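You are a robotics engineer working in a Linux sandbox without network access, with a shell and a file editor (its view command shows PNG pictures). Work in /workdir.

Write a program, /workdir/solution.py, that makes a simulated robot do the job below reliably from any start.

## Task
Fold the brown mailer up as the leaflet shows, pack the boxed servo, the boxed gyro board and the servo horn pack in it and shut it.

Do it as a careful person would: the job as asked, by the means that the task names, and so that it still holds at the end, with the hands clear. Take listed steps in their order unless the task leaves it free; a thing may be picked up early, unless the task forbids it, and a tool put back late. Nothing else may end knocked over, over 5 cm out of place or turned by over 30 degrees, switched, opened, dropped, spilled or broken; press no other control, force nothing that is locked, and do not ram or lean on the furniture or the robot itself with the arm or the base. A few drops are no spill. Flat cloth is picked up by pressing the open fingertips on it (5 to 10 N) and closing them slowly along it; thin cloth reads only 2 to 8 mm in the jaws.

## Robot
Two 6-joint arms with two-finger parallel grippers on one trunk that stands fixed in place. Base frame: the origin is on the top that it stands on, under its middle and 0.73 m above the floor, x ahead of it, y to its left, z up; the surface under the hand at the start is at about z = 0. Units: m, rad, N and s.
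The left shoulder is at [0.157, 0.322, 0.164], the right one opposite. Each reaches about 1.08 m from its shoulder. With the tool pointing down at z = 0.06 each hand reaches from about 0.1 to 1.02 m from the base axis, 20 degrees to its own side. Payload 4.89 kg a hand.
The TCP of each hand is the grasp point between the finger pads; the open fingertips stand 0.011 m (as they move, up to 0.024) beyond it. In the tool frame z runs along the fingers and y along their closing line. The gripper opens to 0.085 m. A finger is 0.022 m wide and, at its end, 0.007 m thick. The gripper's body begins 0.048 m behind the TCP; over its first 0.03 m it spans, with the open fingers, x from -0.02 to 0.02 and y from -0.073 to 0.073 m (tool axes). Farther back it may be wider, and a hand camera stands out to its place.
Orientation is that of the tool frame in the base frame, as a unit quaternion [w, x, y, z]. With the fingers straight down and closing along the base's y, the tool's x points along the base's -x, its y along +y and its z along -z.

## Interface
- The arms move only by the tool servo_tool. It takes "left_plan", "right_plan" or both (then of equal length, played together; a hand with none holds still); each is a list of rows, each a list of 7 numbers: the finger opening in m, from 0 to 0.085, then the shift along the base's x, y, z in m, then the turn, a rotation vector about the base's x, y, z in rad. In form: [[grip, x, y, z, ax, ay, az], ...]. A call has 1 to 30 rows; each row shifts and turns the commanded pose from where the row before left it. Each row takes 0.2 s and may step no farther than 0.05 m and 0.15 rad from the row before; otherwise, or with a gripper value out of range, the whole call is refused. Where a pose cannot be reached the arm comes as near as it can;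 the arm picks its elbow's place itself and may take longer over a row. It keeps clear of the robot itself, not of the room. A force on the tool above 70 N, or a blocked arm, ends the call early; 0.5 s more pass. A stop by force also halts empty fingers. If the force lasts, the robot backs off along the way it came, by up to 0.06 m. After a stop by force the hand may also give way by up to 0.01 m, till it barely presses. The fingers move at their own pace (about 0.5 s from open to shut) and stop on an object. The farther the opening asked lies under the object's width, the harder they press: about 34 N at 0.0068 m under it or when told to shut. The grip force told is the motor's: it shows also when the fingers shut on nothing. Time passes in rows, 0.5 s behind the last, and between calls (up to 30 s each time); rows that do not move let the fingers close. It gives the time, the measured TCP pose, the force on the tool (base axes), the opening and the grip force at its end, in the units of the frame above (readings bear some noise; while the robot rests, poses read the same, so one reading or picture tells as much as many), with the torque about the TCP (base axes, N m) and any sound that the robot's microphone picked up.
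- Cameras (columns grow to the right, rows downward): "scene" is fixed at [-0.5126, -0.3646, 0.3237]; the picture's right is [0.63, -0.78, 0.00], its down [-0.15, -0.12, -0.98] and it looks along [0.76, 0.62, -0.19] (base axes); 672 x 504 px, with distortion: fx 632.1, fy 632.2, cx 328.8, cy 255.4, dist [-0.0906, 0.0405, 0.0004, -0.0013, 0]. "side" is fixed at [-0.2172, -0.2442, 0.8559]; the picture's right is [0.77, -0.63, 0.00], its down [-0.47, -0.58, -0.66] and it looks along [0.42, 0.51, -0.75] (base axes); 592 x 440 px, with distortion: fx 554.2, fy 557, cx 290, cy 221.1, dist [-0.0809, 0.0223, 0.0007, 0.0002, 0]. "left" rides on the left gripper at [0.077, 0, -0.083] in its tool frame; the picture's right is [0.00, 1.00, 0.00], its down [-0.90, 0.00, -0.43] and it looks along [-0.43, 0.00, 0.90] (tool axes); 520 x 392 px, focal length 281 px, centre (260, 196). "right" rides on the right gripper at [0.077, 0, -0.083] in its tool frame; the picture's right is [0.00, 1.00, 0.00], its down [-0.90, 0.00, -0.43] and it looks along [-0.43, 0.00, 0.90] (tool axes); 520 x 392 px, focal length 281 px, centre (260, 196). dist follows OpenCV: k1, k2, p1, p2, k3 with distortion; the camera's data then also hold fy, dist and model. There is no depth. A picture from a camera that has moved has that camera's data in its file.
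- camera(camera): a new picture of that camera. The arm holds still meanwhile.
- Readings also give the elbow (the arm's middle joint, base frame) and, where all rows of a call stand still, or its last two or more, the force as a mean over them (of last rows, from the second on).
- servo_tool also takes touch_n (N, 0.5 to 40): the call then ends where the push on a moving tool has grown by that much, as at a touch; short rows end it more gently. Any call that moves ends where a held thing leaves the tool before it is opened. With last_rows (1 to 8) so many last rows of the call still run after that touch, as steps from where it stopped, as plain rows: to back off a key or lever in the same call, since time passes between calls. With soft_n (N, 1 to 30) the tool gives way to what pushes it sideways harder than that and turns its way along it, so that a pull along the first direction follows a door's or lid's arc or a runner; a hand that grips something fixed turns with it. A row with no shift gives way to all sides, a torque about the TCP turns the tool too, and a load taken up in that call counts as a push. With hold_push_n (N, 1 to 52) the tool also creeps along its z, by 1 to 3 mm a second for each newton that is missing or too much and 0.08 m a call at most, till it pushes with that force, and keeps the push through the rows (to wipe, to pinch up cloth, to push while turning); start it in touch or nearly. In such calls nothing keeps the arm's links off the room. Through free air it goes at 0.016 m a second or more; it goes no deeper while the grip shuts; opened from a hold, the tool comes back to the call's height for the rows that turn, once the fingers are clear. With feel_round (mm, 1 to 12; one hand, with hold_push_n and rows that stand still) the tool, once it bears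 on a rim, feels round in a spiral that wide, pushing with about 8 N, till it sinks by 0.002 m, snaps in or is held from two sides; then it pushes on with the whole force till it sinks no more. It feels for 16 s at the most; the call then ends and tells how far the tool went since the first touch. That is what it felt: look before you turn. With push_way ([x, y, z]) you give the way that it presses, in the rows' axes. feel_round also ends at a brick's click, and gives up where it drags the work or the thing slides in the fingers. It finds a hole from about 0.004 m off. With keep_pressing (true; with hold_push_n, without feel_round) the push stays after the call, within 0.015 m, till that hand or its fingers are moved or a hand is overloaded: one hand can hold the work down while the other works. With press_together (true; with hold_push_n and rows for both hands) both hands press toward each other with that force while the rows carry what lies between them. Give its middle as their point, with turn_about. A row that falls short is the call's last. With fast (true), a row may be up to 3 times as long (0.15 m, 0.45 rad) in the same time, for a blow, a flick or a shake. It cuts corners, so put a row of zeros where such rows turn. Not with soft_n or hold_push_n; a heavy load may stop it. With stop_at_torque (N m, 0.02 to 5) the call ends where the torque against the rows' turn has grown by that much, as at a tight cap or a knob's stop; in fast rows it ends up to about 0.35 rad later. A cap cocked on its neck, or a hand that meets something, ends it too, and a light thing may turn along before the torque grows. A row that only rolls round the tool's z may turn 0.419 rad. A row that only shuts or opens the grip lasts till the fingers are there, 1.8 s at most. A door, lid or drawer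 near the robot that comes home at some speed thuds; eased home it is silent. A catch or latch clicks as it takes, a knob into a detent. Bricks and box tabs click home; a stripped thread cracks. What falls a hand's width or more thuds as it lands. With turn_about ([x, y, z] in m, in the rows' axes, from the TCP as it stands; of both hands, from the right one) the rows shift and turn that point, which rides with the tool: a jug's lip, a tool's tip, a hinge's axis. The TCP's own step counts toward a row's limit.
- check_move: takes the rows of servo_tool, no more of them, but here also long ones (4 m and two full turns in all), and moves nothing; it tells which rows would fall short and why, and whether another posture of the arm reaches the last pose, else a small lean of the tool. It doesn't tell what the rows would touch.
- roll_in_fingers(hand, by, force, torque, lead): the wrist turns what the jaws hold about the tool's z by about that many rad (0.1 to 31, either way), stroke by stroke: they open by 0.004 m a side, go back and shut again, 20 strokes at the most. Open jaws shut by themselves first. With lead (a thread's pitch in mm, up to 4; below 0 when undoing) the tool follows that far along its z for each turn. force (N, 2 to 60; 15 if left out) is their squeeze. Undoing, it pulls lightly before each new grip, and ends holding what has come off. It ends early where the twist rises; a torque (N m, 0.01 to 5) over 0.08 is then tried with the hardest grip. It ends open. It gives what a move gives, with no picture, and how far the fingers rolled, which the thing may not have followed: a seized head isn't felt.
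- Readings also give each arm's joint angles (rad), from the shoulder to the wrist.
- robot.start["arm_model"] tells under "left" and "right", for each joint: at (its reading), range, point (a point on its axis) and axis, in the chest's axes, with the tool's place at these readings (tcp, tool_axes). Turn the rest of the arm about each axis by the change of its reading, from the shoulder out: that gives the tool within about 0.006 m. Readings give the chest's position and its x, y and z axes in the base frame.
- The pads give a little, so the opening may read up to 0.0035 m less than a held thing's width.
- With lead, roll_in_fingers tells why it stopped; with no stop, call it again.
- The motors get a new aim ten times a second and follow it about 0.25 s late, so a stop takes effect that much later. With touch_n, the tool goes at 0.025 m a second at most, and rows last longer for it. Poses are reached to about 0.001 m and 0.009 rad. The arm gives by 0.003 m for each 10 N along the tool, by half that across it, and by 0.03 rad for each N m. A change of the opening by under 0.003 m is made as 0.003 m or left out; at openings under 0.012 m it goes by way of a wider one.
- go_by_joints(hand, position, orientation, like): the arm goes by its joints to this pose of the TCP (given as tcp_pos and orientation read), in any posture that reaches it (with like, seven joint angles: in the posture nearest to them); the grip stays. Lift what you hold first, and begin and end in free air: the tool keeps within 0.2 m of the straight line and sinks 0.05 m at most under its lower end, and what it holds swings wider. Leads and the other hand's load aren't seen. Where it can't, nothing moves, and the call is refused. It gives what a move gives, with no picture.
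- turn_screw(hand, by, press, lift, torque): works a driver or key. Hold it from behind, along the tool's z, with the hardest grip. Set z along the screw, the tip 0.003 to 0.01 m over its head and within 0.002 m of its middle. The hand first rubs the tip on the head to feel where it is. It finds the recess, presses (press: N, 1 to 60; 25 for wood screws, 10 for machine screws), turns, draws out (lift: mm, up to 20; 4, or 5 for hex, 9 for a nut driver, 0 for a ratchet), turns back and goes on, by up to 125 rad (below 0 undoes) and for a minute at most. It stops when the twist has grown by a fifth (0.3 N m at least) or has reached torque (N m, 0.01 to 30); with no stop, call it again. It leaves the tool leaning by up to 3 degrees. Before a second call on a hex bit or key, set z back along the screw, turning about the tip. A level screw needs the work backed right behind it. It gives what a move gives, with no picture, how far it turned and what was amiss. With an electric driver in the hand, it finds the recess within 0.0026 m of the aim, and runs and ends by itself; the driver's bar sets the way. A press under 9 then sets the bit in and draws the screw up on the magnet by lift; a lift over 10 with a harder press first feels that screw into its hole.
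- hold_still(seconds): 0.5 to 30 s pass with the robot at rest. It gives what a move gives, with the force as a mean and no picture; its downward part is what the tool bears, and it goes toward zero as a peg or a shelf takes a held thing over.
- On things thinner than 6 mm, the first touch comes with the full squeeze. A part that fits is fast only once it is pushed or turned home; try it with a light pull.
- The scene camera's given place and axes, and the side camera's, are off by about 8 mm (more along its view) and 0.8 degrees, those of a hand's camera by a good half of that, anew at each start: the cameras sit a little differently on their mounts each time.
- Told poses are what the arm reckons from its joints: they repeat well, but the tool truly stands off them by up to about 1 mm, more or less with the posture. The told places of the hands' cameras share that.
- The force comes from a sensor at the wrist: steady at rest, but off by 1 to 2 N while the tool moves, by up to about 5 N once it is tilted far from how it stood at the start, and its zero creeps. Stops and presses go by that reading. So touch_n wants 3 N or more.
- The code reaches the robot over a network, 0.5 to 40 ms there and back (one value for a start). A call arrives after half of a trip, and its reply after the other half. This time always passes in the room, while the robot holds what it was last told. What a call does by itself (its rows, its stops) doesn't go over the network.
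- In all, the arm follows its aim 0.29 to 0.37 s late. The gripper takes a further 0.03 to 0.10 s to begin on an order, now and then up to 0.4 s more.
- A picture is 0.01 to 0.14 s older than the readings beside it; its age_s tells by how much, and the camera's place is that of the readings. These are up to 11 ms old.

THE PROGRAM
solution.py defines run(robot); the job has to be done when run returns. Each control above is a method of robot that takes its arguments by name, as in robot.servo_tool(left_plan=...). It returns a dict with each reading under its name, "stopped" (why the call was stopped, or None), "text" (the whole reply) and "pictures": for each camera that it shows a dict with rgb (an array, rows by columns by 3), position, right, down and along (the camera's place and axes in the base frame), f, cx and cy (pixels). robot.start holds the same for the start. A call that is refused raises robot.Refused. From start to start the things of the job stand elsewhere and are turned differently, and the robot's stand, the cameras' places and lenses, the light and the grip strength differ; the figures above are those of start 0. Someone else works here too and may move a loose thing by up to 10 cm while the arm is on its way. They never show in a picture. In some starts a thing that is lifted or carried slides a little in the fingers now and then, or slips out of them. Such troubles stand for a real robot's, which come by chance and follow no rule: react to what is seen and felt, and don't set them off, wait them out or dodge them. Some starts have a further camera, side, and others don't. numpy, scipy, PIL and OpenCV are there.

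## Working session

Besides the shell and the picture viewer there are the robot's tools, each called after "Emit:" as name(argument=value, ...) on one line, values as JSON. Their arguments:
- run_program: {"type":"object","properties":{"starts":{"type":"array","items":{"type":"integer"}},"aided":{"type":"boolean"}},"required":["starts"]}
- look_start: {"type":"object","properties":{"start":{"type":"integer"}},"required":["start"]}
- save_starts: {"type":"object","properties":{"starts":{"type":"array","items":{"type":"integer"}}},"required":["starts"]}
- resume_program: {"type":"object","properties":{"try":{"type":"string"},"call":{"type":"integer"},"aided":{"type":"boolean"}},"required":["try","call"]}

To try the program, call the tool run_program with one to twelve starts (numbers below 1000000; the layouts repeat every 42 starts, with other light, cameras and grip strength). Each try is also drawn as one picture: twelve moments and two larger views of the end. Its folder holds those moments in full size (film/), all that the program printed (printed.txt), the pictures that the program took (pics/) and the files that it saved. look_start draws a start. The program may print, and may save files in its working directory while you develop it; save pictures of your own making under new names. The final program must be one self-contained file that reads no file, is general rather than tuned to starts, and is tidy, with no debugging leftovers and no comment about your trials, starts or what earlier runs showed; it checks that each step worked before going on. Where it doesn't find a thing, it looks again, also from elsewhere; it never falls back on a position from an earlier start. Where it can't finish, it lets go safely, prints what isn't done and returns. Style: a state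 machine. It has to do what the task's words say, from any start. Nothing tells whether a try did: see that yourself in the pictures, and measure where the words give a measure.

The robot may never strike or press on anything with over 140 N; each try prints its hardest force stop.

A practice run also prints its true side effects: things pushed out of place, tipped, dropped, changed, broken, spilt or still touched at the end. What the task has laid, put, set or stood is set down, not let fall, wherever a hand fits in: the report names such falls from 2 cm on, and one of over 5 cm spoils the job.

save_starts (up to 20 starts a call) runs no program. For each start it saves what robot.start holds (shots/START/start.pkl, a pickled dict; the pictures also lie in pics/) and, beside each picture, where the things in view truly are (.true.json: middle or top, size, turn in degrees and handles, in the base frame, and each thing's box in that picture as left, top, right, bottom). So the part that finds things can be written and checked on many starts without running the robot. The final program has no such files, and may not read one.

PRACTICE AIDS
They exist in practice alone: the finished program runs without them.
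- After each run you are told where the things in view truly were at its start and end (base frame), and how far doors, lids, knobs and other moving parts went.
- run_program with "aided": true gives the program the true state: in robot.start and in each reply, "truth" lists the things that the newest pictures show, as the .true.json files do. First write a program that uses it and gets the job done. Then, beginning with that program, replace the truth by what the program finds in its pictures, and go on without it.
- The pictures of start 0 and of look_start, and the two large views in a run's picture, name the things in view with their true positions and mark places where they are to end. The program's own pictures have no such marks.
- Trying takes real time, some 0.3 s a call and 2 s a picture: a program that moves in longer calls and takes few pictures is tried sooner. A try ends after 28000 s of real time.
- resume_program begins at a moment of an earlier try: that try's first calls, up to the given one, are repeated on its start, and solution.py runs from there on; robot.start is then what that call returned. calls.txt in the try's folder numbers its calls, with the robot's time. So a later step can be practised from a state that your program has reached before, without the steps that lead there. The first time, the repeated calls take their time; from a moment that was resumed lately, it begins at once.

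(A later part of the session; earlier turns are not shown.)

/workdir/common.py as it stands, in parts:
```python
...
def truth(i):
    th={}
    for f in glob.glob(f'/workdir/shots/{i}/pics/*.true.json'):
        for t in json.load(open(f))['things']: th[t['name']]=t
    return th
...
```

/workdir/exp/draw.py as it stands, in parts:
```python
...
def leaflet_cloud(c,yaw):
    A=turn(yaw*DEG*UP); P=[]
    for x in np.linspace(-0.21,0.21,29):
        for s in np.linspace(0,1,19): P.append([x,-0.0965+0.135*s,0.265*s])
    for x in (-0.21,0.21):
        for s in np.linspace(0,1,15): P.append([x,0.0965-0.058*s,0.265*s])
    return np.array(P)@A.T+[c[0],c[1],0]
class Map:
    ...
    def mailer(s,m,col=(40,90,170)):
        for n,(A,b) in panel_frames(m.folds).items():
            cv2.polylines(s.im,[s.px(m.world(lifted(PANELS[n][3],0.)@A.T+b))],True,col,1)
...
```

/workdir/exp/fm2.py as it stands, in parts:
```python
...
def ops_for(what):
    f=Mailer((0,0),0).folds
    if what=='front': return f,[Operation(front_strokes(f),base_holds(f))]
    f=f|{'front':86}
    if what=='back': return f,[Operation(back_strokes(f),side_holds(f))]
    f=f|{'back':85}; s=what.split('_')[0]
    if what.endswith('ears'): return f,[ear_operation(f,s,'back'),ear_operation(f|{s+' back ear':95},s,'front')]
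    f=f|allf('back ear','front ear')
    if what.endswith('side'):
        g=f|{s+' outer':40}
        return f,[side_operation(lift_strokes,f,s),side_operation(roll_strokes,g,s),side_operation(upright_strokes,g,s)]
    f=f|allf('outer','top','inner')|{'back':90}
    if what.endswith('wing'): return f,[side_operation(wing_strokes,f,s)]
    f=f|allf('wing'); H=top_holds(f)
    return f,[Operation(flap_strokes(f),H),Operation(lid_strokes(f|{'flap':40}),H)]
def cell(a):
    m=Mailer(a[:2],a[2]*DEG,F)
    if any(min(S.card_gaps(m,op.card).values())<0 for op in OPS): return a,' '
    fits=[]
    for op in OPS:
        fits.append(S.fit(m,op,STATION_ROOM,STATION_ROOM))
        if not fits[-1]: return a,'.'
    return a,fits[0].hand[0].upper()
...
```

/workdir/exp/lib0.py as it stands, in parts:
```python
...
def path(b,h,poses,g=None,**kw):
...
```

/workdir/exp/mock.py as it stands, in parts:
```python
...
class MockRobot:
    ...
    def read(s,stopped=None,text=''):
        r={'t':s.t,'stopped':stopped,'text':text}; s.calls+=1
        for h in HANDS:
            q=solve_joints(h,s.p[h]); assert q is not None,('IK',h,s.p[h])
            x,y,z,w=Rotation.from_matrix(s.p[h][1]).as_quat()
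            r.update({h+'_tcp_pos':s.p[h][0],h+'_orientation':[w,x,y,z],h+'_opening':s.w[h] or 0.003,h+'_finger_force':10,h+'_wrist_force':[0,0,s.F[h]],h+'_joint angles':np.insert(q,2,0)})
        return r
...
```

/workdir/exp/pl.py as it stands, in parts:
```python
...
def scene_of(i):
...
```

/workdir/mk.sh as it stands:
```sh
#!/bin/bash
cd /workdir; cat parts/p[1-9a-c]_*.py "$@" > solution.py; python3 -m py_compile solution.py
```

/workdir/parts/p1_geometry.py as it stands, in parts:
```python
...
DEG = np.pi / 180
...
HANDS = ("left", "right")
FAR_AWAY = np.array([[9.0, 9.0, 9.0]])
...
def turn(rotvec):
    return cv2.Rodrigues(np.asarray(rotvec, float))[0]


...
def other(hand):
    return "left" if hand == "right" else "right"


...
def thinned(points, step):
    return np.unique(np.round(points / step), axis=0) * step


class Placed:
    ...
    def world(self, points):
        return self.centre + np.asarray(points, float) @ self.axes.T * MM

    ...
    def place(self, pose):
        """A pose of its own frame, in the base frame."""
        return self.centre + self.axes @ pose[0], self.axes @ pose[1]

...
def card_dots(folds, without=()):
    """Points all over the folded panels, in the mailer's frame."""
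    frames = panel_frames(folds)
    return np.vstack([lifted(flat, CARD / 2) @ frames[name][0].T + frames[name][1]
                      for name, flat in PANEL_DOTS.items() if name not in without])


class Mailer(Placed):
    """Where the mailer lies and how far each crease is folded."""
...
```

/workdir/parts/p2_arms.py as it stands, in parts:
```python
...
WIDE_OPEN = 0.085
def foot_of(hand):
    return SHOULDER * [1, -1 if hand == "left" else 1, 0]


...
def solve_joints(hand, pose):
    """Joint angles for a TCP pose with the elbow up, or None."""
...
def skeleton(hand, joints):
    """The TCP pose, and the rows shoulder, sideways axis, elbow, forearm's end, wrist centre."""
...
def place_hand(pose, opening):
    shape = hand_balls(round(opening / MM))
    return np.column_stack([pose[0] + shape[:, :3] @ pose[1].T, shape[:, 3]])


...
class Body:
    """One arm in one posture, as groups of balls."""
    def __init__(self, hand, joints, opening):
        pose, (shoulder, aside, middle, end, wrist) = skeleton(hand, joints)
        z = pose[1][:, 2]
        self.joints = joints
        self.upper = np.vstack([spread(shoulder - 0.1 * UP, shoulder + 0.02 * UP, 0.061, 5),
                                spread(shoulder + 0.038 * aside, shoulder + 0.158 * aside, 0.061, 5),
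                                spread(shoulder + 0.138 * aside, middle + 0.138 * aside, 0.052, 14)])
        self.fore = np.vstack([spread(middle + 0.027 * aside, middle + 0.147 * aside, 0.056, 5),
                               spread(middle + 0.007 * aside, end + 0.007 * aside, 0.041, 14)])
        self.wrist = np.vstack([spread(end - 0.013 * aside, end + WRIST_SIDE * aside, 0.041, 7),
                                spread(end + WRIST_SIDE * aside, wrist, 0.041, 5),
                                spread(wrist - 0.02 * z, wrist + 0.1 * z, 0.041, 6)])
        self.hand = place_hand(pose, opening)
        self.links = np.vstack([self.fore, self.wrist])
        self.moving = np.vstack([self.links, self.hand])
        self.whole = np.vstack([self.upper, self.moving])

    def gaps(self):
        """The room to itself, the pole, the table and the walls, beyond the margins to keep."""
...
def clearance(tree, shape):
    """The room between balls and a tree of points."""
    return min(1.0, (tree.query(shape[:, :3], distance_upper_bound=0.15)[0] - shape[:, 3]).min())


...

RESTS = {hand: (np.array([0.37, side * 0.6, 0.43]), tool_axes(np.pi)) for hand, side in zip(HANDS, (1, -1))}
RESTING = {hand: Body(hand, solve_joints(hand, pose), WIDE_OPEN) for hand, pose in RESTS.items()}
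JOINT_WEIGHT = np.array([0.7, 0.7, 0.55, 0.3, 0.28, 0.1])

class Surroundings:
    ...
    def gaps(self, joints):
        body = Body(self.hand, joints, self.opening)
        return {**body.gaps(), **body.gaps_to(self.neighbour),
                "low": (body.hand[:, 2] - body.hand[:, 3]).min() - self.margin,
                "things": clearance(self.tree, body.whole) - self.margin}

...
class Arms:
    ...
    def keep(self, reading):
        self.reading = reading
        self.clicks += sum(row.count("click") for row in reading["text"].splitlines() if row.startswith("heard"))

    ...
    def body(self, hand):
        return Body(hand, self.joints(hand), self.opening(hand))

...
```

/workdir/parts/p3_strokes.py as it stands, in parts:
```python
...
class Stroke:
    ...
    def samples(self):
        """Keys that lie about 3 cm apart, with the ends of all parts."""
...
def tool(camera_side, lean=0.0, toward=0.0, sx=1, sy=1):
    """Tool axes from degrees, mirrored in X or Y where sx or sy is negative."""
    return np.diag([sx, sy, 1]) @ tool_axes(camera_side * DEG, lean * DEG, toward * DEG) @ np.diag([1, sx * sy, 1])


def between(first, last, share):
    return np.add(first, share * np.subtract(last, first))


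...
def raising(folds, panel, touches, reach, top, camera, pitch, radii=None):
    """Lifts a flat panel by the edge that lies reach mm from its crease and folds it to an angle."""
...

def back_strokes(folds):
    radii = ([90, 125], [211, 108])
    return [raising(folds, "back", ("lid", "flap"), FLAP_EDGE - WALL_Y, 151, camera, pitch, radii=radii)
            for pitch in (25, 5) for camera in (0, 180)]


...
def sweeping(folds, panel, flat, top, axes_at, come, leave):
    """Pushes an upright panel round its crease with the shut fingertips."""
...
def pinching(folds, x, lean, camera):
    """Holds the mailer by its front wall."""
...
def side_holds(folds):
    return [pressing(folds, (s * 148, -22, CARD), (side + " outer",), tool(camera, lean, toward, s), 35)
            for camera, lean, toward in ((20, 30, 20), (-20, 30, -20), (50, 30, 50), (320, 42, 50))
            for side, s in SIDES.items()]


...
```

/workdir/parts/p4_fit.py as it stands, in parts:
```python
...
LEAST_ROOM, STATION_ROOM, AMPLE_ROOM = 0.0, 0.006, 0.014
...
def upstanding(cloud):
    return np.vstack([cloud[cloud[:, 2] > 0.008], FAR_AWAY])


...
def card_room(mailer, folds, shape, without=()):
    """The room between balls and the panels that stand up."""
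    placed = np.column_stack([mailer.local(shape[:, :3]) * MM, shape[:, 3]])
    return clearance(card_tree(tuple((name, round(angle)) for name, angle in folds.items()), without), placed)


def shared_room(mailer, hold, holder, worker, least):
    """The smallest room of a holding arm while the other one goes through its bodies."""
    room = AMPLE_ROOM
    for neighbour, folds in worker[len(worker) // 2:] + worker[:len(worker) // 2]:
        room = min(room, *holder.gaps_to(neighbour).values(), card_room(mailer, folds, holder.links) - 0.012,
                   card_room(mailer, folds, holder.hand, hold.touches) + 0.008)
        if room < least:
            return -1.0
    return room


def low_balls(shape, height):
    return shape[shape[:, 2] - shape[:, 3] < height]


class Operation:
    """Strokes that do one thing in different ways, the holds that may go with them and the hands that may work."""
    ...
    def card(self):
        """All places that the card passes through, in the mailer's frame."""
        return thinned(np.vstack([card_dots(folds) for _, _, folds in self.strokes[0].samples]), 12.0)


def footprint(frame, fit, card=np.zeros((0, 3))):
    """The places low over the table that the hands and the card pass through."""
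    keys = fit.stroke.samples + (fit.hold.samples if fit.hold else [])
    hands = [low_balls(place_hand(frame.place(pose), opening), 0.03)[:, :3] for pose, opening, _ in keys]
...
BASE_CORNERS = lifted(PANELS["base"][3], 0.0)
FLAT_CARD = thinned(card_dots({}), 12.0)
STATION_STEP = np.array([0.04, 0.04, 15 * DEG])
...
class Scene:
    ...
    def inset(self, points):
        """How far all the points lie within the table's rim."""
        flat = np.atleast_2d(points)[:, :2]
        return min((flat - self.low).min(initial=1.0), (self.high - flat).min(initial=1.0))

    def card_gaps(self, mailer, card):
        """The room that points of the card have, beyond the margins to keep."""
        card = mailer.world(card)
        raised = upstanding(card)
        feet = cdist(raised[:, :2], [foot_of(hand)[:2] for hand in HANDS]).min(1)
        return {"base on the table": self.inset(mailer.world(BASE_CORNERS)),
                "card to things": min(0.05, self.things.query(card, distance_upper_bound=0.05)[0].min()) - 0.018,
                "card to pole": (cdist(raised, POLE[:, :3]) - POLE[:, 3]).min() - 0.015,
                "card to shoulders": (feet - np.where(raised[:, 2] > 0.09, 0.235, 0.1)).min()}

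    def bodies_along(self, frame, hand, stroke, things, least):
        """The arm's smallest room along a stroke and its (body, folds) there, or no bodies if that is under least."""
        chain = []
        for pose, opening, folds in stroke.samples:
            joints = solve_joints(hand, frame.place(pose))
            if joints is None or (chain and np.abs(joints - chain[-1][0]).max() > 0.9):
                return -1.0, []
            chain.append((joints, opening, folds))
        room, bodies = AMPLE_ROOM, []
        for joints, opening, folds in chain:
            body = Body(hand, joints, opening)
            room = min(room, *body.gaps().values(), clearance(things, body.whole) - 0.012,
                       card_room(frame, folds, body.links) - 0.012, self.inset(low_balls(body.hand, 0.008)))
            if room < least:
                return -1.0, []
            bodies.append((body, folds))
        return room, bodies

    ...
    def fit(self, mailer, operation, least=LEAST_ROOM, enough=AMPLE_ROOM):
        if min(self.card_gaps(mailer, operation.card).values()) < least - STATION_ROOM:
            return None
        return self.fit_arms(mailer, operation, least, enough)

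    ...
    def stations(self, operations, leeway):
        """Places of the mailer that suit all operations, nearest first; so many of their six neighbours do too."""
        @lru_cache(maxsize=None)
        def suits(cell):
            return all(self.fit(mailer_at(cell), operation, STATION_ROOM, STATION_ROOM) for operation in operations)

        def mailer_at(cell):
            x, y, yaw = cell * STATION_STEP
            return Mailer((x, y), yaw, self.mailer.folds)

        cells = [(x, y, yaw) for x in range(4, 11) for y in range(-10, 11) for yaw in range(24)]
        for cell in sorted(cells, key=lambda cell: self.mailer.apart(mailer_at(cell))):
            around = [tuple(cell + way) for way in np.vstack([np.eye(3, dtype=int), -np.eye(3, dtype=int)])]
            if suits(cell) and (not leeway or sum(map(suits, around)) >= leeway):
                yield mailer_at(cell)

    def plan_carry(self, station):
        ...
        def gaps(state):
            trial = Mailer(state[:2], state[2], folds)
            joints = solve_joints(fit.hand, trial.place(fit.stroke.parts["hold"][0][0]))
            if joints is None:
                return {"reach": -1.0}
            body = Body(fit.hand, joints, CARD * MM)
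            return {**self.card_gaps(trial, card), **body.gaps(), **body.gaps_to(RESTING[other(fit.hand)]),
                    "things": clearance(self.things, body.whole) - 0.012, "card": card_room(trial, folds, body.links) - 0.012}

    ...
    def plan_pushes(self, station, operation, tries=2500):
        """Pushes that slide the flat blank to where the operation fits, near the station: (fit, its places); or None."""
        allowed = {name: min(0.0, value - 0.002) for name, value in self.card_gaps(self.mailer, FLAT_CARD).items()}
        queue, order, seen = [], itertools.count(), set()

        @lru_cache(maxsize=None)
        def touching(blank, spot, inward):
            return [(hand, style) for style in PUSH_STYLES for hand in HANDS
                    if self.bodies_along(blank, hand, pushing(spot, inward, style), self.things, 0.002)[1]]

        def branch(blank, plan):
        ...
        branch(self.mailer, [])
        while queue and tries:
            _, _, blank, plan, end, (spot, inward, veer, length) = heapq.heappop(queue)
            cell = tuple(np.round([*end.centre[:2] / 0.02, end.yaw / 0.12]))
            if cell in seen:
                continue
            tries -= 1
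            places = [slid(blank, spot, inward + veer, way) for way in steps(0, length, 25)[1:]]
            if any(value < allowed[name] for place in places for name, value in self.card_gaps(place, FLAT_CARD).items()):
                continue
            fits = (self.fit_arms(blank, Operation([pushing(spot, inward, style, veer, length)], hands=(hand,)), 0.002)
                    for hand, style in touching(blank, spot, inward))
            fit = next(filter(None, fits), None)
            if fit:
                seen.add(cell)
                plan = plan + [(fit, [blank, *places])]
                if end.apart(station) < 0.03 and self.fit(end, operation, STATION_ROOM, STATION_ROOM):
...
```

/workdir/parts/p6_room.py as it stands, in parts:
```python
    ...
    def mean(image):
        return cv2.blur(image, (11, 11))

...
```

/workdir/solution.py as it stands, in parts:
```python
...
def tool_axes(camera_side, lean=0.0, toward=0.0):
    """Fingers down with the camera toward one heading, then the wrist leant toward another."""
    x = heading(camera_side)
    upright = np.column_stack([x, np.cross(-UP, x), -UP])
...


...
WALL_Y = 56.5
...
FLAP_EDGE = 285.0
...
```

```bash
cd /workdir && python3 - <<'E'
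p='/workdir/parts/p4_fit.py'; s=open(p).read()
s=s.replace('''        return thinned(np.vstack([card_dots(folds) for _, _, folds in self.strokes[0].samples]), 12.0)
''','''        return thinned(np.vstack([card_dots(folds) for _, _, folds in self.strokes[0].samples]), 12.0)

    @cached_property
    def result(self):
        return thinned(card_dots(self.strokes[0].samples[-1][2]), 12.0)
''')
s=s.replace('''    def card_gaps(self, mailer, card):
        """The room that points of the card have, beyond the margins to keep."""
        card = mailer.world(card)
        raised = upstanding(card)
        feet = cdist(raised[:, :2], [foot_of(hand)[:2] for hand in HANDS]).min(1)
''','''    def card_gaps(self, mailer, card, lasting):
        """The room of the card's points beyond the margins to keep; where they last, the shoulders must swing past."""
        card, lasting = mailer.world(card), mailer.world(lasting)
        raised, tall = upstanding(card), np.vstack([lasting[lasting[:, 2] > 0.09], FAR_AWAY])
''')
s=s.replace('''"card to shoulders": (feet - np.where(raised[:, 2] > 0.09, 0.235, 0.1)).min()}''','''"card to arms": min(cdist(raised[:, :2], FEET).min() - 0.095, cdist(tall[:, :2], FEET).min() - 0.235)}''')
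s=s.replace('''FLAT_CARD =''','''FEET = [foot_of(hand)[:2] for hand in HANDS]
FLAT_CARD =''')
s=s.replace('self.card_gaps(mailer, operation.card)','self.card_gaps(mailer, operation.card, operation.result)').replace('self.card_gaps(trial, card)','self.card_gaps(trial, card, card)').replace('self.card_gaps(self.mailer, FLAT_CARD)','self.card_gaps(self.mailer, FLAT_CARD, FLAT_CARD)').replace('self.card_gaps(place, FLAT_CARD)','self.card_gaps(place, FLAT_CARD, FLAT_CARD)')
s=s.replace('card_room(mailer, folds, holder.links)','card_room(mailer, folds, holder.arm)').replace('card_room(frame, folds, body.links)','card_room(frame, folds, body.arm)').replace('card_room(trial, folds, body.links)','card_room(trial, folds, body.arm)')
open(p,'w').write(s)
p='/workdir/parts/p2_arms.py'; s=open(p).read()
s=s.replace('''        self.whole = np.vstack([self.upper, self.moving])
''','''        self.arm = np.vstack([self.upper, self.links])
        self.whole = np.vstack([self.arm, self.hand])
''')
open(p,'w').write(s)
E
sed -i 's/S.card_gaps(m,op.card)/S.card_gaps(m,op.card,op.result)/' exp/fm2.py; ./mk.sh; OMP_NUM_THREADS=1 python3 exp/fm2.py 0 back;  OMP_NUM_THREADS=1 python3 exp/fm2.py 32 back; OMP_NUM_THREADS=1 python3 exp/fm2.py 23 back
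```

```text
back 9
x\y  0.16                     0.08                     0.00                     -0.08                    -0.16                    -0.24                    -0.32                   
0.44                         |                        |                        |                        |         . .R..         |   .L......R.........   |........................
0.40                         |                        |                        |                        |        ....R..         |   ..................   |.    .   .    ..........
0.36                         |                        |                        |                        |       ........         | L    .   .    ......   |               .........
0.32                         |                        |                        |                        |  .   ..   ..     .     |L               .....   |                .....R..
0.28                         |                        |                        |        .....           | ..              ..     |L                ....   |                    .   
0.24                         |                        |                        |.        ....   R       |.                 .     |L                 . R.. |                        
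0.20                         |              .         |                        |                        |                  R.   L|                        |                        
0.16               .         |                        |                        |                        |                   .... |                        |                        
0.12                         |                        |                        |                        |                        |                        |                        
back 4
x\y  0.16                     0.08                     0.00                     -0.08                    -0.16                    -0.24                    -0.32                   
0.44                         |                        |                        |                        |                        |                        |         .......        
0.40                         |                        |                        |                        |                        |                        |         .    .         
0.36                         |                        |                        |                        |                        |                        |                   .    
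0.32                         |                        |                        |                        |                        |                        |                  ..    
0.28                         |                        |                        |                        |                        |                        |                        
0.24                         |                        |                        |                        |                        |.                       |                        
0.20                         |                        |                        |                        |                        |                        |                        
0.16                         |                        |                        |                        |                        |                        |                        
0.12                         |                        |                        |                        |                        |                        |                        
back 9
x\y  0.16                     0.08                     0.00                     -0.08                    -0.16                    -0.24                    -0.32                   
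0.44                         |                        |                        |                        |                        |                        |                        
0.40                         |                        |                        |                        |                        |                        |                        
0.36                         |                        |                        |                        |                        |                        |                        
0.32      ..          ...    |     .           ...    |                 ...    |       .         ...    |      ..         ...    |                 ...    |                 ...    
0.28           ...........   |.....      .............|...       ..............|..      ................|...             ........|.                ......L|                    .   
0.24             .R.....     |....       ..R..........|..         .............|..       ..............L|.                 .....L|.                 . ... |                        
0.20              R.....     |              R ....    |                        |                 .... L |                  .....L|                        |                        
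0.16               ....      |                        |                        |                        |                   .... |                        |                        
0.12                         |                        |                        |                        |                        |                        |                        
```

```bash
cd /workdir && cat > exp/why.py <<'E'
import sys,time; sys.path[:0]=['/workdir','/workdir/exp']
from fm2 import *
def why(S,m,hand,st):
    worst=(1,'ok')
    for k,(pose,w,f) in enumerate(st.samples):
        q=solve_joints(hand,m.place(pose))
        if q is None: return -1,'K'
        b=Body(hand,q,w); g={**b.gaps(),'Things':clearance(S.things,b.whole)-0.012,'card':card_room(m,f,b.arm)-0.012,'edge':S.inset(low_balls(b.hand,0.008))}
        n=min(g,key=g.get); worst=min(worst,(g[n],n))
    return worst
def cell2(a):
    m=Mailer(a[:2],a[2]*DEG,F); op=OPS[0]
    g=S.card_gaps(m,op.card,op.result); n=min(g,key=g.get)
    if g[n]<0: return a,{'base on the table':' ','card to things':' ','card to pole':'`','card to arms':','}[n]
    f=S.fit(m,op,STATION_ROOM,STATION_ROOM)
    if f: return a,f.hand[0].upper()
    res=[]
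    for h in HANDS:
        w=max(why(S,m,h,st) for st in op.strokes)
        if w[0]<STATION_ROOM: res.append((0,w[0],w[1][0].lower() if w[1]!='Things' else 'o')); continue
        w=max(why(S,m,other(h),st) for st in op.holds)
        res.append((1,0,'H') if w[0]<STATION_ROOM else (2,0,'X'))
    return a,max(res)[2]
if __name__=='__main__':
  for what in sys.argv[2:]:
    S=scene_of(int(sys.argv[1])); F,OPS=ops_for(what)
    xs=np.arange(0.2,0.53,0.04).round(2); ys=np.arange(-0.56,-0.07,0.08).round(2); yaws=range(0,360,15); t=time.time()
    R=dict(Pool(2).map(cell2,[(x,y,yaw) for x in xs for y in ys for yaw in yaws],chunksize=8))
    print(what,round(time.time()-t)); print('x\\y  '+' '.join(f'{y:<24.2f}' for y in ys[::-1]))
    for x in xs[::-1]: print(f'{x:.2f} '+'|'.join(''.join(R[x,y,yaw] for yaw in yaws) for y in ys[::-1]),flush=True)
E
OMP_NUM_THREADS=1 python3 exp/why.py 32 back; python3 - <<'E'
import sys; sys.path[:0]=['/workdir','/workdir/exp']
from draw import *
r=[]
for i in range(42):
    t=truth(i)
    if 'mailer leaflet' in t and t['mailer leaflet']['centre'][0]>0.2:
        L=leaflet_cloud(t['mailer leaflet']['centre'],t['mailer leaflet']['yaw']); k=L[0:1] if L[0,1]<L[28*19,1] else L[28*19:28*19+1]
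        r.append((i,*k[0,:2].round(2).tolist()))
print(sorted(r,key=lambda a:a[2]))
E
```

```text
back 25
x\y  -0.08                    -0.16                    -0.24                    -0.32                    -0.40                    -0.48                    -0.56                   
0.52                         |                        |                        |          RRXrrrr       |   HoXkkkRXXXrrrrrrrrrr |ooHjkkkkjXXXrrrrrrrrrrro|oHHkkkkjXXrrrrrrrrrrrrrr
0.48                         |                        |                        |         kRXXXrrr       |   oXXpkkjXXXXrrrrrrrrr |ooHkkkkkkXXXrrrrrrrrrrro|oHjkkkkkXXrrrrrrrrrrrrrX
0.44                         |                        |                        |         kjXXXrr        |  HXXXpkkkXXXHrrrrrrrr  |ooXjkkkkkXXXrrrrrrrrrrro|HHkkkkkkXXrrrrrrrrrrrrrX
0.40                         |                        |                        |  ,,  ,,,k,,,,H         | ,,,,,,,,,,,,HHrrrrrrr  |,,,,,,,,,,,,rHHrrrrrrro,|,,k,,,,k,,,rrrrrrrrrrrX,
0.36                         |                        |   ,,  ,,,  ,,          | ,,,,,,,,,,,,,,    r    |,,,,,,,,,,,,,,Hrrrrrrr  |,,,,,,,,,,,,,HHrrrrrrr,,|,,,,,,,,,,,,rrrrrrrrrr,,
0.32     ` `                 |                        |  ,,,,,,,,,,,,,,        |,,,,,,,,,,,,,,,,  rr    |,,,,,,,,,,,,,,,Hrrrrro ,|,,,,,,,,,,,,,,HHrrrrr,,,|,,,,,,,,,,,,rrrHrrrrr,,,
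0.28    '''``                |   `,,, ,,,,,,,,        | ,,,,,,,,,,,,,,,,       |,,,,,,,,,,,,,,,,, ,,    |,,,,,,,,,,,,,,,,,,,,,,,,|,,,,,,,,,,,,,,,,,,,,,,,,|,,,,,,,,,,,,,rrHrrrr,,,,
0.24   ''''''`               |  ''',,,,,,,,,,,,       |X,,,,,,,,,,,,,,,,,      |,,,,,,,,,,,,,,,,,,,,,,,,|,,,,,,,,,,,,,,,,,,,,,,,,|,,,,,,,,,,,,,,,,,,,,,,,,|,,,,,,,,,,,,,,,,,,,,,,,,
0.20  ''''''''',             | '''`,,,,,,,,,,,,,      |,,,,,,,,,,,,,,,,,,,,,  ,|,,,,,,,,,,,,,,,,,,,,,,,,|,,,,,,,,,,,,,,,,,,,,,,,,|,,,,,,,,,,,,,,,,,,,,,,,,|,,,,,,,,,,,,,,,,,,,,,,,,
[(32, 0.37, -0.13), (40, 0.44, -0.12), (14, 0.49, -0.11), (6, 0.48, -0.1), (13, 0.39, -0.09), (24, 0.47, -0.08), (17, 0.4, -0.07), (28, 0.48, -0.05), (3, 0.38, -0.04), (27, 0.51, -0.04), (37, 0.44, -0.04), (39, 0.49, -0.04), (41, 0.47, -0.04), (18, 0.53, -0.02), (12, 0.53, -0.01), (30, 0.51, -0.01), (0, 0.4, 0.01), (8, 0.42, 0.01), (22, 0.4, 0.01), (34, 0.52, 0.01), (19, 0.41, 0.04), (38, 0.48, 0.04), (2, 0.43, 0.05), (9, 0.35, 0.07), (16, 0.44, 0.07), (10, 0.42, 0.08), (36, 0.39, 0.11), (7, 0.41, 0.13), (26, 0.42, 0.13), (25, 0.43, 0.14)]
```

```bash
cd /workdir && cat > exp/cnt.py <<'E'
import sys,time; sys.path[:0]=['/workdir','/workdir/exp']
from fm2 import *
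def count(a):
    i,what=a; S=scene_of(i); F,OPS=ops_for(what); ok=[]
    for x in np.arange(0.16,0.53,0.04):
        for y in np.arange(-0.48,0.3,0.04):
            for yaw in range(0,360,15):
                if (round(x/0.04)+round(y/0.04)+yaw//15)%2: continue
                m=Mailer((x,y),yaw*DEG,F)
                fits=[]
                for op in OPS:
                    fits.append(S.fit(m,op,STATION_ROOM,STATION_ROOM))
                    if not fits[-1]: break
                else: ok.append((m,fits))
    cl=Counter((f[0].hand[0],int(round(m.yaw/DEG/45)*45%360)) for m,f in ok)
    used=[dict(Counter((op.strokes.index(f[k].stroke)) for m,f in ok)) for k,op in enumerate(OPS)]
    return f'{i} {what}: {len(ok)} '+' '.join(f'{k[0]}{k[1]}:{v}@'+','.join(f'{c:.2f}' for c in np.mean([m.centre[:2] for m,f in ok if (f[0].hand[0],int(round(m.yaw/DEG/45)*45%360))==k],0)) for k,v in cl.most_common(4))+(f' {used}' if 'v' in sys.argv else '')
if __name__=='__main__':
    ids=[int(a) for a in sys.argv[1:] if a.isdigit()]; whats=[a for a in sys.argv[1:] if not a.isdigit() and a!='v']
    for o in Pool(2).imap(count,[(i,w) for i in ids for w in whats]): print(o,flush=True)
E
OMP_NUM_THREADS=1 timeout 570 python3 exp/cnt.py 32 14 23 front back left_ears right_ears left_side right_side left_wing right_wing lid
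```

```text
32 front: 36 l180:7@0.27,-0.28 r45:7@0.26,-0.16 r0:6@0.46,-0.46 r90:5@0.22,-0.16
32 back: 4 r135:3@0.51,-0.36 r180:1@0.52,-0.32
32 left_ears: 4 r135:2@0.34,-0.26 r90:2@0.40,-0.42
32 right_ears: 5 r270:5@0.46,-0.41
32 left_side: 6 r135:4@0.31,-0.22 l315:1@0.32,-0.16 r90:1@0.40,-0.40
32 right_side: 11 r270:4@0.45,-0.44 r315:2@0.30,-0.14 l135:2@0.32,-0.20 r225:2@0.46,-0.44
32 left_wing: 51 l315:19@0.36,-0.29 r135:18@0.24,-0.08 l0:6@0.29,-0.01 l270:4@0.22,-0.05
32 right_wing: 60 r270:26@0.32,-0.18 r225:8@0.39,-0.35 l90:7@0.37,-0.26 l45:6@0.20,-0.03
32 lid: 115 r135:20@0.28,-0.15 r90:16@0.27,-0.17 r45:13@0.24,-0.13 l45:10@0.22,0.06
14 front: 328 r45:72@0.30,-0.20 l180:53@0.35,-0.30 l135:51@0.26,-0.07 r90:43@0.26,-0.10
14 back: 29 l0:7@0.25,-0.19 l315:6@0.23,-0.08 r225:6@0.25,-0.07 r135:5@0.51,-0.40
14 left_ears: 92 r135:29@0.27,-0.08 r90:25@0.39,-0.27 l315:17@0.45,-0.23 l270:14@0.33,-0.15
14 right_ears: 69 r270:30@0.38,-0.07 l45:14@0.21,-0.02 l135:11@0.40,-0.26 l90:8@0.39,-0.35
14 left_side: 108 l270:32@0.36,-0.16 l315:23@0.43,-0.23 r135:20@0.31,-0.17 r90:18@0.40,-0.24
14 right_side: 111 r270:42@0.37,-0.10 r315:25@0.28,-0.05 l90:17@0.39,-0.26 l135:16@0.39,-0.22
14 left_wing: 231 r135:59@0.30,-0.07 l315:56@0.41,-0.28 l270:54@0.32,-0.08 r90:28@0.40,-0.14
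14 right_wing: 249 r270:80@0.35,-0.11 l90:48@0.42,-0.27 l45:41@0.28,0.02 r225:33@0.41,-0.20
14 lid: 444 r90:54@0.32,-0.17 r135:54@0.32,-0.13 r45:41@0.30,-0.15 l45:37@0.29,0.09
23 front: 203 r45:30@0.23,0.01 l135:29@0.22,-0.02 r90:24@0.21,-0.01 r0:24@0.26,0.11
23 back: 14 l0:5@0.25,-0.18 r180:5@0.25,0.18 l315:2@0.20,-0.16 r225:2@0.20,0.16
23 left_ears: 52 r135:31@0.24,-0.01 r180:8@0.22,-0.00 r90:5@0.32,-0.02 l270:4@0.29,-0.14
23 right_ears: 52 l45:31@0.24,0.01 l0:8@0.22,-0.00 l90:5@0.32,0.02 r270:4@0.29,0.14
23 left_side: 17 l270:9@0.28,-0.11 l225:4@0.22,-0.03 r90:2@0.32,0.14 r135:1@0.16,-0.08
23 right_side: 17 r270:9@0.28,0.11 r315:4@0.23,0.01 l90:2@0.32,-0.14 l45:1@0.16,0.08
23 left_wing: 109 l270:36@0.28,-0.02 r135:29@0.24,-0.01 l225:19@0.23,0.03 r180:6@0.21,0.01
23 right_wing: 108 r270:35@0.28,0.01 l45:29@0.24,0.01 r315:19@0.23,-0.03 l0:6@0.21,-0.01
23 lid: 226 r90:30@0.26,-0.08 l90:26@0.26,0.09 r45:21@0.23,-0.07 r135:21@0.24,-0.07
```

```bash
cd /workdir && sed -i 's/xs=np.arange(0.2,0.53,0.04).round(2); ys=np.arange(-0.56,-0.07,0.08).round(2)/xs=np.arange(0.16,0.41,0.04).round(2); ys=np.arange(-0.32,0.17,0.08).round(2)/' exp/why.py && sed -i "s/    if what.endswith('ears'):/    if what.endswith('bear'): return f,[ear_operation(f,s,'back')]\n    if what.endswith('fear'): return f,[ear_operation(f|{s+' back ear':95},s,'front')]\n    if what.endswith('ears'):/; s/    if what.endswith('side'):/    if what.endswith('roll'): return f,[side_operation(roll_strokes,f|{s+' outer':40},s)]\n    if what.endswith('lift'): return f,[side_operation(lift_strokes,f,s)]\n    if what.endswith('side'):/" exp/fm2.py && sed -i "s/m=Mailer(a\[:2\],a\[2\]\*DEG,F); op=OPS\[0\]/m=Mailer(a[:2],a[2]*DEG,F); op=OPS[0]/; s/'Things':clear/'Things':clear/" exp/why.py && OMP_NUM_THREADS=1 python3 exp/why.py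 32 left_bear left_fear left_lift left_roll
```

```text
left_bear 12
x\y  0.16                     0.08                     0.00                     -0.08                    -0.16                    -0.24                    -0.32                   
0.40                         |                        |                        |                        |                        |p        rrr,r       LXp|c,,,,   Hr,,,,r     oXXc
0.36                         |                        |                        |                        |                        |p  ,,,  HHr,,,      LRXp|,,,,,, HR,,,,,,    oXXXc
0.32        ,               ,|                        |                        |                        |     , HH    ,     oX   |p ,,,,,,RR,,,,,,   oLXpp|,,,,,,,,,,,,,,,,  ooXXpc
0.28 ,    ,,,,         k  ,,,|      H           k     |      p           o     |      pi          oX    |    ,,,,RRR ,,,,  oXXpp |p,,,,,,,,,,,,,,,, oXXppp|,,,,,,,,,,,,,,,,, oHHpp,
0.24 ,   ,,,,,,       kk,,,,,|     X,X         kkk    |     Xpoj        ocXX   |     p,ki        oXXX   |   ,,,,,,RR,,,,,,,XXppp |p,,,,,,,,,,,,,,,,,XXpppp|,,,,,,,,,,,,,,,,,,XHppp,
0.20 ,, ,,,,,,,      kkk,,,,,|    p,,,o       okkk,,  | `` XXpXR `` `` oocXp ``|    p,,,i`     ,,ocXp`  |   ,,,,,,,,,,,,,,,XXpppp|p,,,,,,,,,,,,,,,,,,Xpppp|,,,,,,,,,,,,,,,,,,,,,,,,
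0.16 ,,,,,,,,,,o   ookk,,,,,,|'''``,,,XRo''''''kk,,,,`|'''`pXpXX''''''`oHcpp'''|``ppp,,,'''''',,,,cp'''`|  p,,,,,,,,,,,,,,,,ppppp|p,,,,,,,,,,,,,,,,,,,pppp|,,,,,,,,,,,,,,,,,,,,,,,,
left_fear 9
x\y  0.16                     0.08                     0.00                     -0.08                    -0.16                    -0.24                    -0.32                   
0.40                         |                        |                        |                        |                        |c        rrr,o       XXX|c,,,,   Hr,,,,o     XXXX
0.36                         |                        |                        |                        |                        |c  ,,,  HHR,,,      XXXX|,,,,,, HR,,,,,,    XXXXX
0.32        ,               ,|                        |                        |                        |     , Ho    ,     LL   |c ,,,,,,RR,,,,,,   LXXXX|,,,,,,,,,,,,,,,,  XXXXXp
0.28 ,    ,,,,         X  ,,,|      o           X     |      o           X     |      Ho          LL    |    ,,,,Roo ,,,,  LLLXX |j,,,,,,,,,,,,,,,, XXHXXX|,,,,,,,,,,,,,,,,, XHHXX,
0.24 ,   ,,,,,,       XX,,,,,|     R,o         XXX    |     Rooo        XXXp   |     X,Ro        LLpp   |   ,,,,,,oo,,,,,,,XppXj |c,,,,,,,,,,,,,,,,,XXXHXc|,,,,,,,,,,,,,,,,,,XHHHX,
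0.20 ,, ,,,,,,,      XXX,,,,,|    R,,,o       XXXX,,  |    XXRoo `` `` XXXpp ``|    X,,,R`     ,,Lppp`  |   ,,,,,,,,,,,,,,,pppXjp|c,,,,,,,,,,,,,,,,,,XXpHc|,,,,,,,,,,,,,,,,,,,,,,,,
0.16 ,,,,,,,,,,o   RXXX,,,,,,|'''``,,,ooo''''''HH,,,,`|'''`XXXRo''''''`HHXjp'''|` cXX,,,'''''',,,,pp''' |  c,,,,,,,,,,,,,,,,pppjp|c,,,,,,,,,,,,,,,,,,,XjHc|,,,,,,,,,,,,,,,,,,,,,,,,
left_lift 7
x\y  0.16                     0.08                     0.00                     -0.08                    -0.16                    -0.24                    -0.32                   
0.40                         |                        |                        |                        |                        |,,,,,    rrr,r       LLX|,,,,,   Hr,,,,r     LX,,
0.36                     ,,,,|                        |                        |                        | ,,,,                   |,,,,,,  HHr,,,      LLj,|,,,,,, HR,,,,,,    LLX,,
0.32        ,          ,,,,,,|                        |                        |                        | ,,,,,,HH    ,     LL   |,,,,,,,,RR,,,,,,   LLXj,|,,,,,,,,,,,,,,,,  oLX,,,
0.28 ,    ,,,,         ,,,,,,|      H           ,,    |      H           c     |     ,,o          jc    |,,,,,,,,RRR ,,,,  LcXpp |,,,,,,,,,,,,,,,,, HXXp,,|,,,,,,,,,,,,,,,,, XXX,,,
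0.24 ,   ,,,,,,       ,,,,,,,|'''  X,R         c,,,,, |``   XXXR        jccc  `|` ,,,,,XR        LccX'''|,,,,,,,,,RR,,,,,,,Hcppp |,,,,,,,,,,,,,,,,,,HXpp,,|,,,,,,,,,,,,,,,,,,XXj,,,
0.20 ,,`,,,,,,,      ,,,,,,,,|'''`p,,,o       o,,,,,, |''' XXXXR       occcc ``|` ,,,,,,XR     ,,jccp'''|,,,,,,,,,,,,,,,,,,jc'''`|,,,,,,,,,,,,,,,,,,,ppp,,|,,,,,,,,,,,,,,,,,,,,,,,,
0.16 ,,`,,,,,,,o   o,,,,,,,,,|'''``,,,Roo ` oo,,,,,,,`|'''`XXXXX''''''`HHccc'''|``,,,,,,``o   ,,,,cc'''`|,,,,,,,,,,,,,,,,,,,'''``|,,,,,,,,,,,,,,,,,,,,ppe,|,,,,,,,,,,,,,,,,,,,,,,,,
left_roll 7
x\y  0.16                     0.08                     0.00                     -0.08                    -0.16                    -0.24                    -0.32                   
0.40                         |                        |                        |                        |                        |X        rrr,o       LXX|X,,,,   Hr,,,,oo    XXXX
0.36                         |                        |                        |                        |                        |j  ,,,  HHR,,,      LXXX|,,,,,, HR,,,,,,o   XXXXX
0.32        ,               ,|                        |                        |                        |     , kH    ,     LL   |j ,,,,,,RR,,,,,,   XXXXX|,,,,,,,,,,,,,,,,ooXXXXXX
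0.28 ,    ,,,,         X  ,,,|      o           X     |      o           L     |      Ho          LL    |    ,,,,Xoo ,,,,  LLLLp |k,,,,,,,,,,,,,,,, XXHXXX|,,,,,,,,,,,,,,,,,HHHHXX,
0.24 ,   ,,,,,,       cp,,,,,|     R,X         cXX    |``   RXXo        LXXL  `|     X,XX        LLLL   |   ,,,,,,RR,,,,,,,XXppp |k,,,,,,,,,,,,,,,,,XHHpXX|,,,,,,,,,,,,,,,,,,HHHHX,
0.20 ,, ,,,,,,,     cccc,,,,,|'''`R,,,oo     ojcXX,,  |''' XXXXXo     oLjXXL ``|`   X,,,XX    ,,,LLLp'''|   ,,,,,,,,,,,,,,,XX'''j|k,,,,,,,,,,,,,,,,,,pppHX|,,,,,,,,,,,,,,,,,,,,,,,,
0.16 ,,`,,,,,,,oooooccc,,,,,,|'''``,,,Xoo'''oj`cH,,,,`|'''`XXXXX''''''`Hccpp'''|``jXX,,,``oo``,,,,pp'''`|  j,,,,,,,,,,,,,,,,'''``|k,,,,,,,,,,,,,,,,,,,ppHj|,,,,,,,,,,,,,,,,,,,,,,,,
```

```bash
cd /workdir && python3 - <<'E'
p='/workdir/parts/p2_arms.py'; s=open(p).read()
s=s.replace('''RESTS = {hand: (np.array([0.37, side * 0.6, 0.43]), tool_axes(np.pi)) for hand, side in zip(HANDS, (1, -1))}
RESTING = {hand: Body(hand, solve_joints(hand, pose), WIDE_OPEN) for hand, pose in RESTS.items()}
''','''REST_JOINTS = np.array([-0.1, -0.3, 1.25, 0.95, np.pi / 2, 0.0])
RESTS = {hand: skeleton(hand, REST_JOINTS)[0] for hand in HANDS}
RESTING = {hand: Body(hand, REST_JOINTS, WIDE_OPEN) for hand in HANDS}
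SWINGING = np.vstack([Body(hand, REST_JOINTS + [pan, 0.3, 0, 0, 0, 0], WIDE_OPEN).upper[5:13]
                      for hand in HANDS for pan in (0.0, 0.3, 0.6, 0.9, 1.2)])
''')
open(p,'w').write(s)
p='/workdir/parts/p4_fit.py'; s=open(p).read()
s=s.replace('''"card to arms": min(cdist(raised[:, :2], FEET).min() - 0.095, cdist(tall[:, :2], FEET).min() - 0.235)}''','''"card to feet": cdist(raised[:, :2], FEET).min() - 0.095,
                "card to shoulders": (cdist(tall, SWINGING[:, :3]) - SWINGING[:, 3]).min() - 0.015}''')
s=s.replace("for x in range(4, 11) for y in range(-10, 11)","for x in range(4, 14) for y in range(-12, 11)")
open(p,'w').write(s)
p='/workdir/parts/p3_strokes.py'; s=open(p).read()
s=s.replace('''def back_strokes(folds):
    radii = ([90, 125], [211, 108])
    return [raising(folds, "back", ("lid", "flap"), FLAP_EDGE - WALL_Y, 151, camera, pitch, radii=radii)
            for pitch in (25, 5) for camera in (0, 180)]''','''def back_strokes(folds, top):
    radii = ([90, 125], [211, 108])
    return [raising(folds, "back", ("lid", "flap"), FLAP_EDGE - WALL_Y, top, camera, pitch, radii=radii)
            for pitch in (25, 5) for camera in (0, 180)]''')
open(p,'w').write(s)
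p='/workdir/exp/fm2.py'; s=open(p).read()
s=s.replace("    if what=='back': return f,[Operation(back_strokes(f),side_holds(f))]","    if what=='back': return f,[Operation(back_strokes(f,151),side_holds(f))]\n    if what=='back1': return f,[Operation(back_strokes(f,100),side_holds(f))]\n    if what=='back2': f=f|{'back':57}; return f,[Operation(back_strokes(f,151),side_holds(f))]")
open(p,'w').write(s)
p='/workdir/exp/why.py'; s=open(p).read()
s=s.replace("'card to arms':','","'card to feet':';','card to shoulders':','")
open(p,'w').write(s)
E
./mk.sh; python3 -c "
from solution import *
print(RESTS['right'], RESTING['right'].gaps(), skeleton('right',REST_JOINTS)[1].round(2))"; OMP_NUM_THREADS=1 timeout 570 python3 exp/cnt.py 32 23 back back1 back2 left_ears right_ears left_side right_side
```

```text
(array([ 0.36517538, -0.31594687,  0.55603778]), array([[-9.95004165e-01,  9.98334166e-02,  1.27965900e-16],
       [ 9.98334166e-02,  9.95004165e-01,  4.87003659e-17],
       [-6.12323400e-17,  6.12323400e-17, -1.00000000e+00]])) {'joints': np.float64(0.1475), 'itself': np.float64(0.09271082175569618), 'pole': np.float64(0.17618641227543683), 'table': np.float64(0.49401800787838246), 'room': np.float64(0.21172687171492566)} [[ 0.06 -0.42  0.16]
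 [ 0.1   1.    0.  ]
 [-0.06 -0.41  0.57]
 [ 0.25 -0.44  0.8 ]
 [ 0.37 -0.32  0.8 ]]
32 back: 5 r135:3@0.51,-0.36 r225:1@0.20,-0.20 r180:1@0.52,-0.32
32 back1: 16 r180:6@0.49,-0.25 r135:3@0.51,-0.36 l0:2@0.16,-0.24 r225:2@0.18,-0.16
32 back2: 50 r315:12@0.34,-0.35 r270:10@0.26,-0.28 l315:5@0.22,-0.07 l0:5@0.30,-0.31
32 left_ears: 5 r135:3@0.32,-0.24 r90:2@0.40,-0.42
32 right_ears: 6 r270:5@0.46,-0.41 l90:1@0.28,-0.32
32 left_side: 10 r135:4@0.31,-0.22 r90:4@0.28,0.05 l225:1@0.16,-0.08 l315:1@0.32,-0.16
32 right_side: 21 l90:7@0.27,-0.23 l135:5@0.30,-0.24 r270:4@0.45,-0.44 r315:3@0.25,-0.07
23 back: 14 l0:5@0.25,-0.18 r180:5@0.25,0.18 l315:2@0.20,-0.16 r225:2@0.20,0.16
23 back1: 29 l0:9@0.22,-0.21 r180:9@0.22,0.21 r225:6@0.19,0.16 l315:5@0.18,-0.20
23 back2: 234 r270:47@0.28,-0.17 l270:36@0.27,0.14 r225:31@0.25,-0.06 l315:31@0.25,0.06
23 left_ears: 68 r135:34@0.25,-0.00 r90:13@0.30,0.14 r180:8@0.22,-0.00 l225:6@0.21,-0.11
23 right_ears: 75 l45:34@0.25,0.00 l90:20@0.31,-0.22 l0:8@0.22,-0.00 r315:6@0.21,0.11
23 left_side: 34 r90:13@0.28,0.19 l270:9@0.28,-0.11 l225:8@0.21,-0.07 r45:2@0.28,0.24
23 right_side: 37 l90:15@0.29,-0.21 r315:9@0.21,0.07 r270:9@0.28,0.11 l135:2@0.28,-0.24
```

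```bash
cd /workdir && cat > exp/var.py <<'E'
# which further stroke / hold variants would add stations?
import sys,time; sys.path[:0]=['/workdir','/workdir/exp']
from fm2 import *
side='left'; s=-1
def variants(what):
    F,_=ops_for('left_'+what)
    if what=='bear':
        wall=turn([(F['back']-90)*DEG,0,0]); out=[]
        styles=[((c,l,t),(c+dc,l2,t2)) for c in (180,225,270,315,0,45,90) for l,t in ((45,5),(55,-10),(45,-25)) for dc,l2,t2 in ((-65,30,-60),(0,30,-60),(-25,45,-35),(-30,25,-40))]
        for st in styles:
            k=sweeping(F,side+' back ear',(s*128,WALL_Y+13),162,lambda u: wall@tool(*between(*st,u),s),[(s*60,0,25),(s*30,0,0)],[(s*20,-5,5),(s*50,-10,50)]); k.tag=st; out.append(k)
    if what=='fear':
        F=F|{side+' back ear':95}; out=[]
        styles=[((c,l,t),(c+dc,l2,t2)) for c in (180,225,270,315,0,45,90) for l,t in ((15,-30),(30,-20),(30,-70),(0,0)) for dc,l2,t2 in ((0,15,20),(-15,15,10),(30,25,10),(0,30,-10))]
        for st in styles:
            k=sweeping(F,side+' front ear',(s*126,-WALL_Y-18),160,lambda u: tool(*between(*st,u),s),[(s*10,-5,70),(0,-5,0)],[(s*10,0,5),(s*20,0,70)]); k.tag=st; out.append(k)
    def hand_room(k):
        O=Mailer((0,0),0); return min(min(card_room(O,f,place_hand(p,w),k.touches),(lambda b:(b[:,2]-b[:,3]).min())(place_hand(p,w)), 0.012+card_room(O,f,(lambda b:b[((b[:,:3]-p[0])@p[1][:,2])<-0.02])(place_hand(p,w)))-0.012) for keys in k.parts.values() for p,w,f in keys)
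    out=[k for k in out if hand_room(k)>0.0005]
    holds=[]
    for x,lean in ((50,15),(45,28),(55,0),(60,28),(55,42),(68,15)):
        for cam in (0,180):
            h=pinching(F,-s*x,-s*lean,cam); h.tag=(x,lean,cam); holds.append(h)
    return F,out,holds
def cellv(a):
    i,x,y,yaw=a; S=SC[i]; m=Mailer((x,y),yaw*DEG,F)
    if min(S.card_gaps(m,OP.card,OP.result).values())<0: return []
    res=[]
    for h in HANDS:
        H=[(j,b[-1][0]) for j,ho in enumerate(HO) for r,b in [S.bodies_along(m,other(h),ho,S.things,0.006)] if b]
        if not H: continue
        for k,st in enumerate(ST):
            r,b=S.bodies_along(m,h,st,S.things,0.006)
            if b: res+=[(k,j) for j,hb in H if shared_room(m,HO[j],hb,b,0.006)>0]
    return res
if __name__=='__main__':
    F,ST,HO=variants(sys.argv[1]); OP=Operation(ST,HO); SC={32:scene_of(32)}; print(len(ST))
    cells=[(32,x,s2*y,yaw) for x in np.arange(0.16,0.5,0.04) for y in np.arange(-0.44,0.13,0.04) for yaw in range(0,360,15) for s2 in (1,) if (round(x/0.04)+round(y/0.04)+yaw//15)%4==0]
    R=[set(r) for r in Pool(2).map(cellv,cells,chunksize=4) if r]; print(len(R),'cells')
    print('holds',[(h.tag,sum(any(j==k for _,k in r) for r in R)) for j,h in enumerate(HO)])
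    rest=R
    while rest:
        k=max(range(len(ST)),key=lambda k:sum(any(k==a for a,_ in r) for r in rest)); n=len(rest); rest=[r for r in rest if not any(k==a for a,_ in r)]; print(ST[k].tag,n-len(rest),sum(any(k==a for a,_ in r) for r in R))
E
OMP_NUM_THREADS=1 timeout 280 python3 exp/var.py bear; OMP_NUM_THREADS=1 timeout 280 python3 exp/var.py fear
```

```text
32
21 cells
holds [((50, 15, 0), 16), ((50, 15, 180), 8), ((45, 28, 0), 12), ((45, 28, 180), 6), ((55, 0, 0), 19), ((55, 0, 180), 7), ((60, 28, 0), 12), ((60, 28, 180), 6), ((55, 42, 0), 0), ((55, 42, 180), 0), ((68, 15, 0), 17), ((68, 15, 180), 7)]
((270, 45, -25), (240, 25, -40)) 16 16
((45, 45, -25), (20, 45, -35)) 4 14
((270, 45, 5), (240, 25, -40)) 1 11
22
33 cells
holds [((50, 15, 0), 21), ((50, 15, 180), 18), ((45, 28, 0), 14), ((45, 28, 180), 12), ((55, 0, 0), 28), ((55, 0, 180), 21), ((60, 28, 0), 16), ((60, 28, 180), 11), ((55, 42, 0), 0), ((55, 42, 180), 0), ((68, 15, 0), 22), ((68, 15, 180), 16)]
((270, 15, -30), (270, 30, -10)) 23 23
((225, 15, -30), (225, 15, 20)) 4 11
((315, 30, -20), (300, 15, 10)) 3 4
((270, 30, -20), (270, 30, -10)) 1 9
((45, 30, -70), (45, 15, 20)) 1 6
((90, 30, -70), (90, 30, -10)) 1 11
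```

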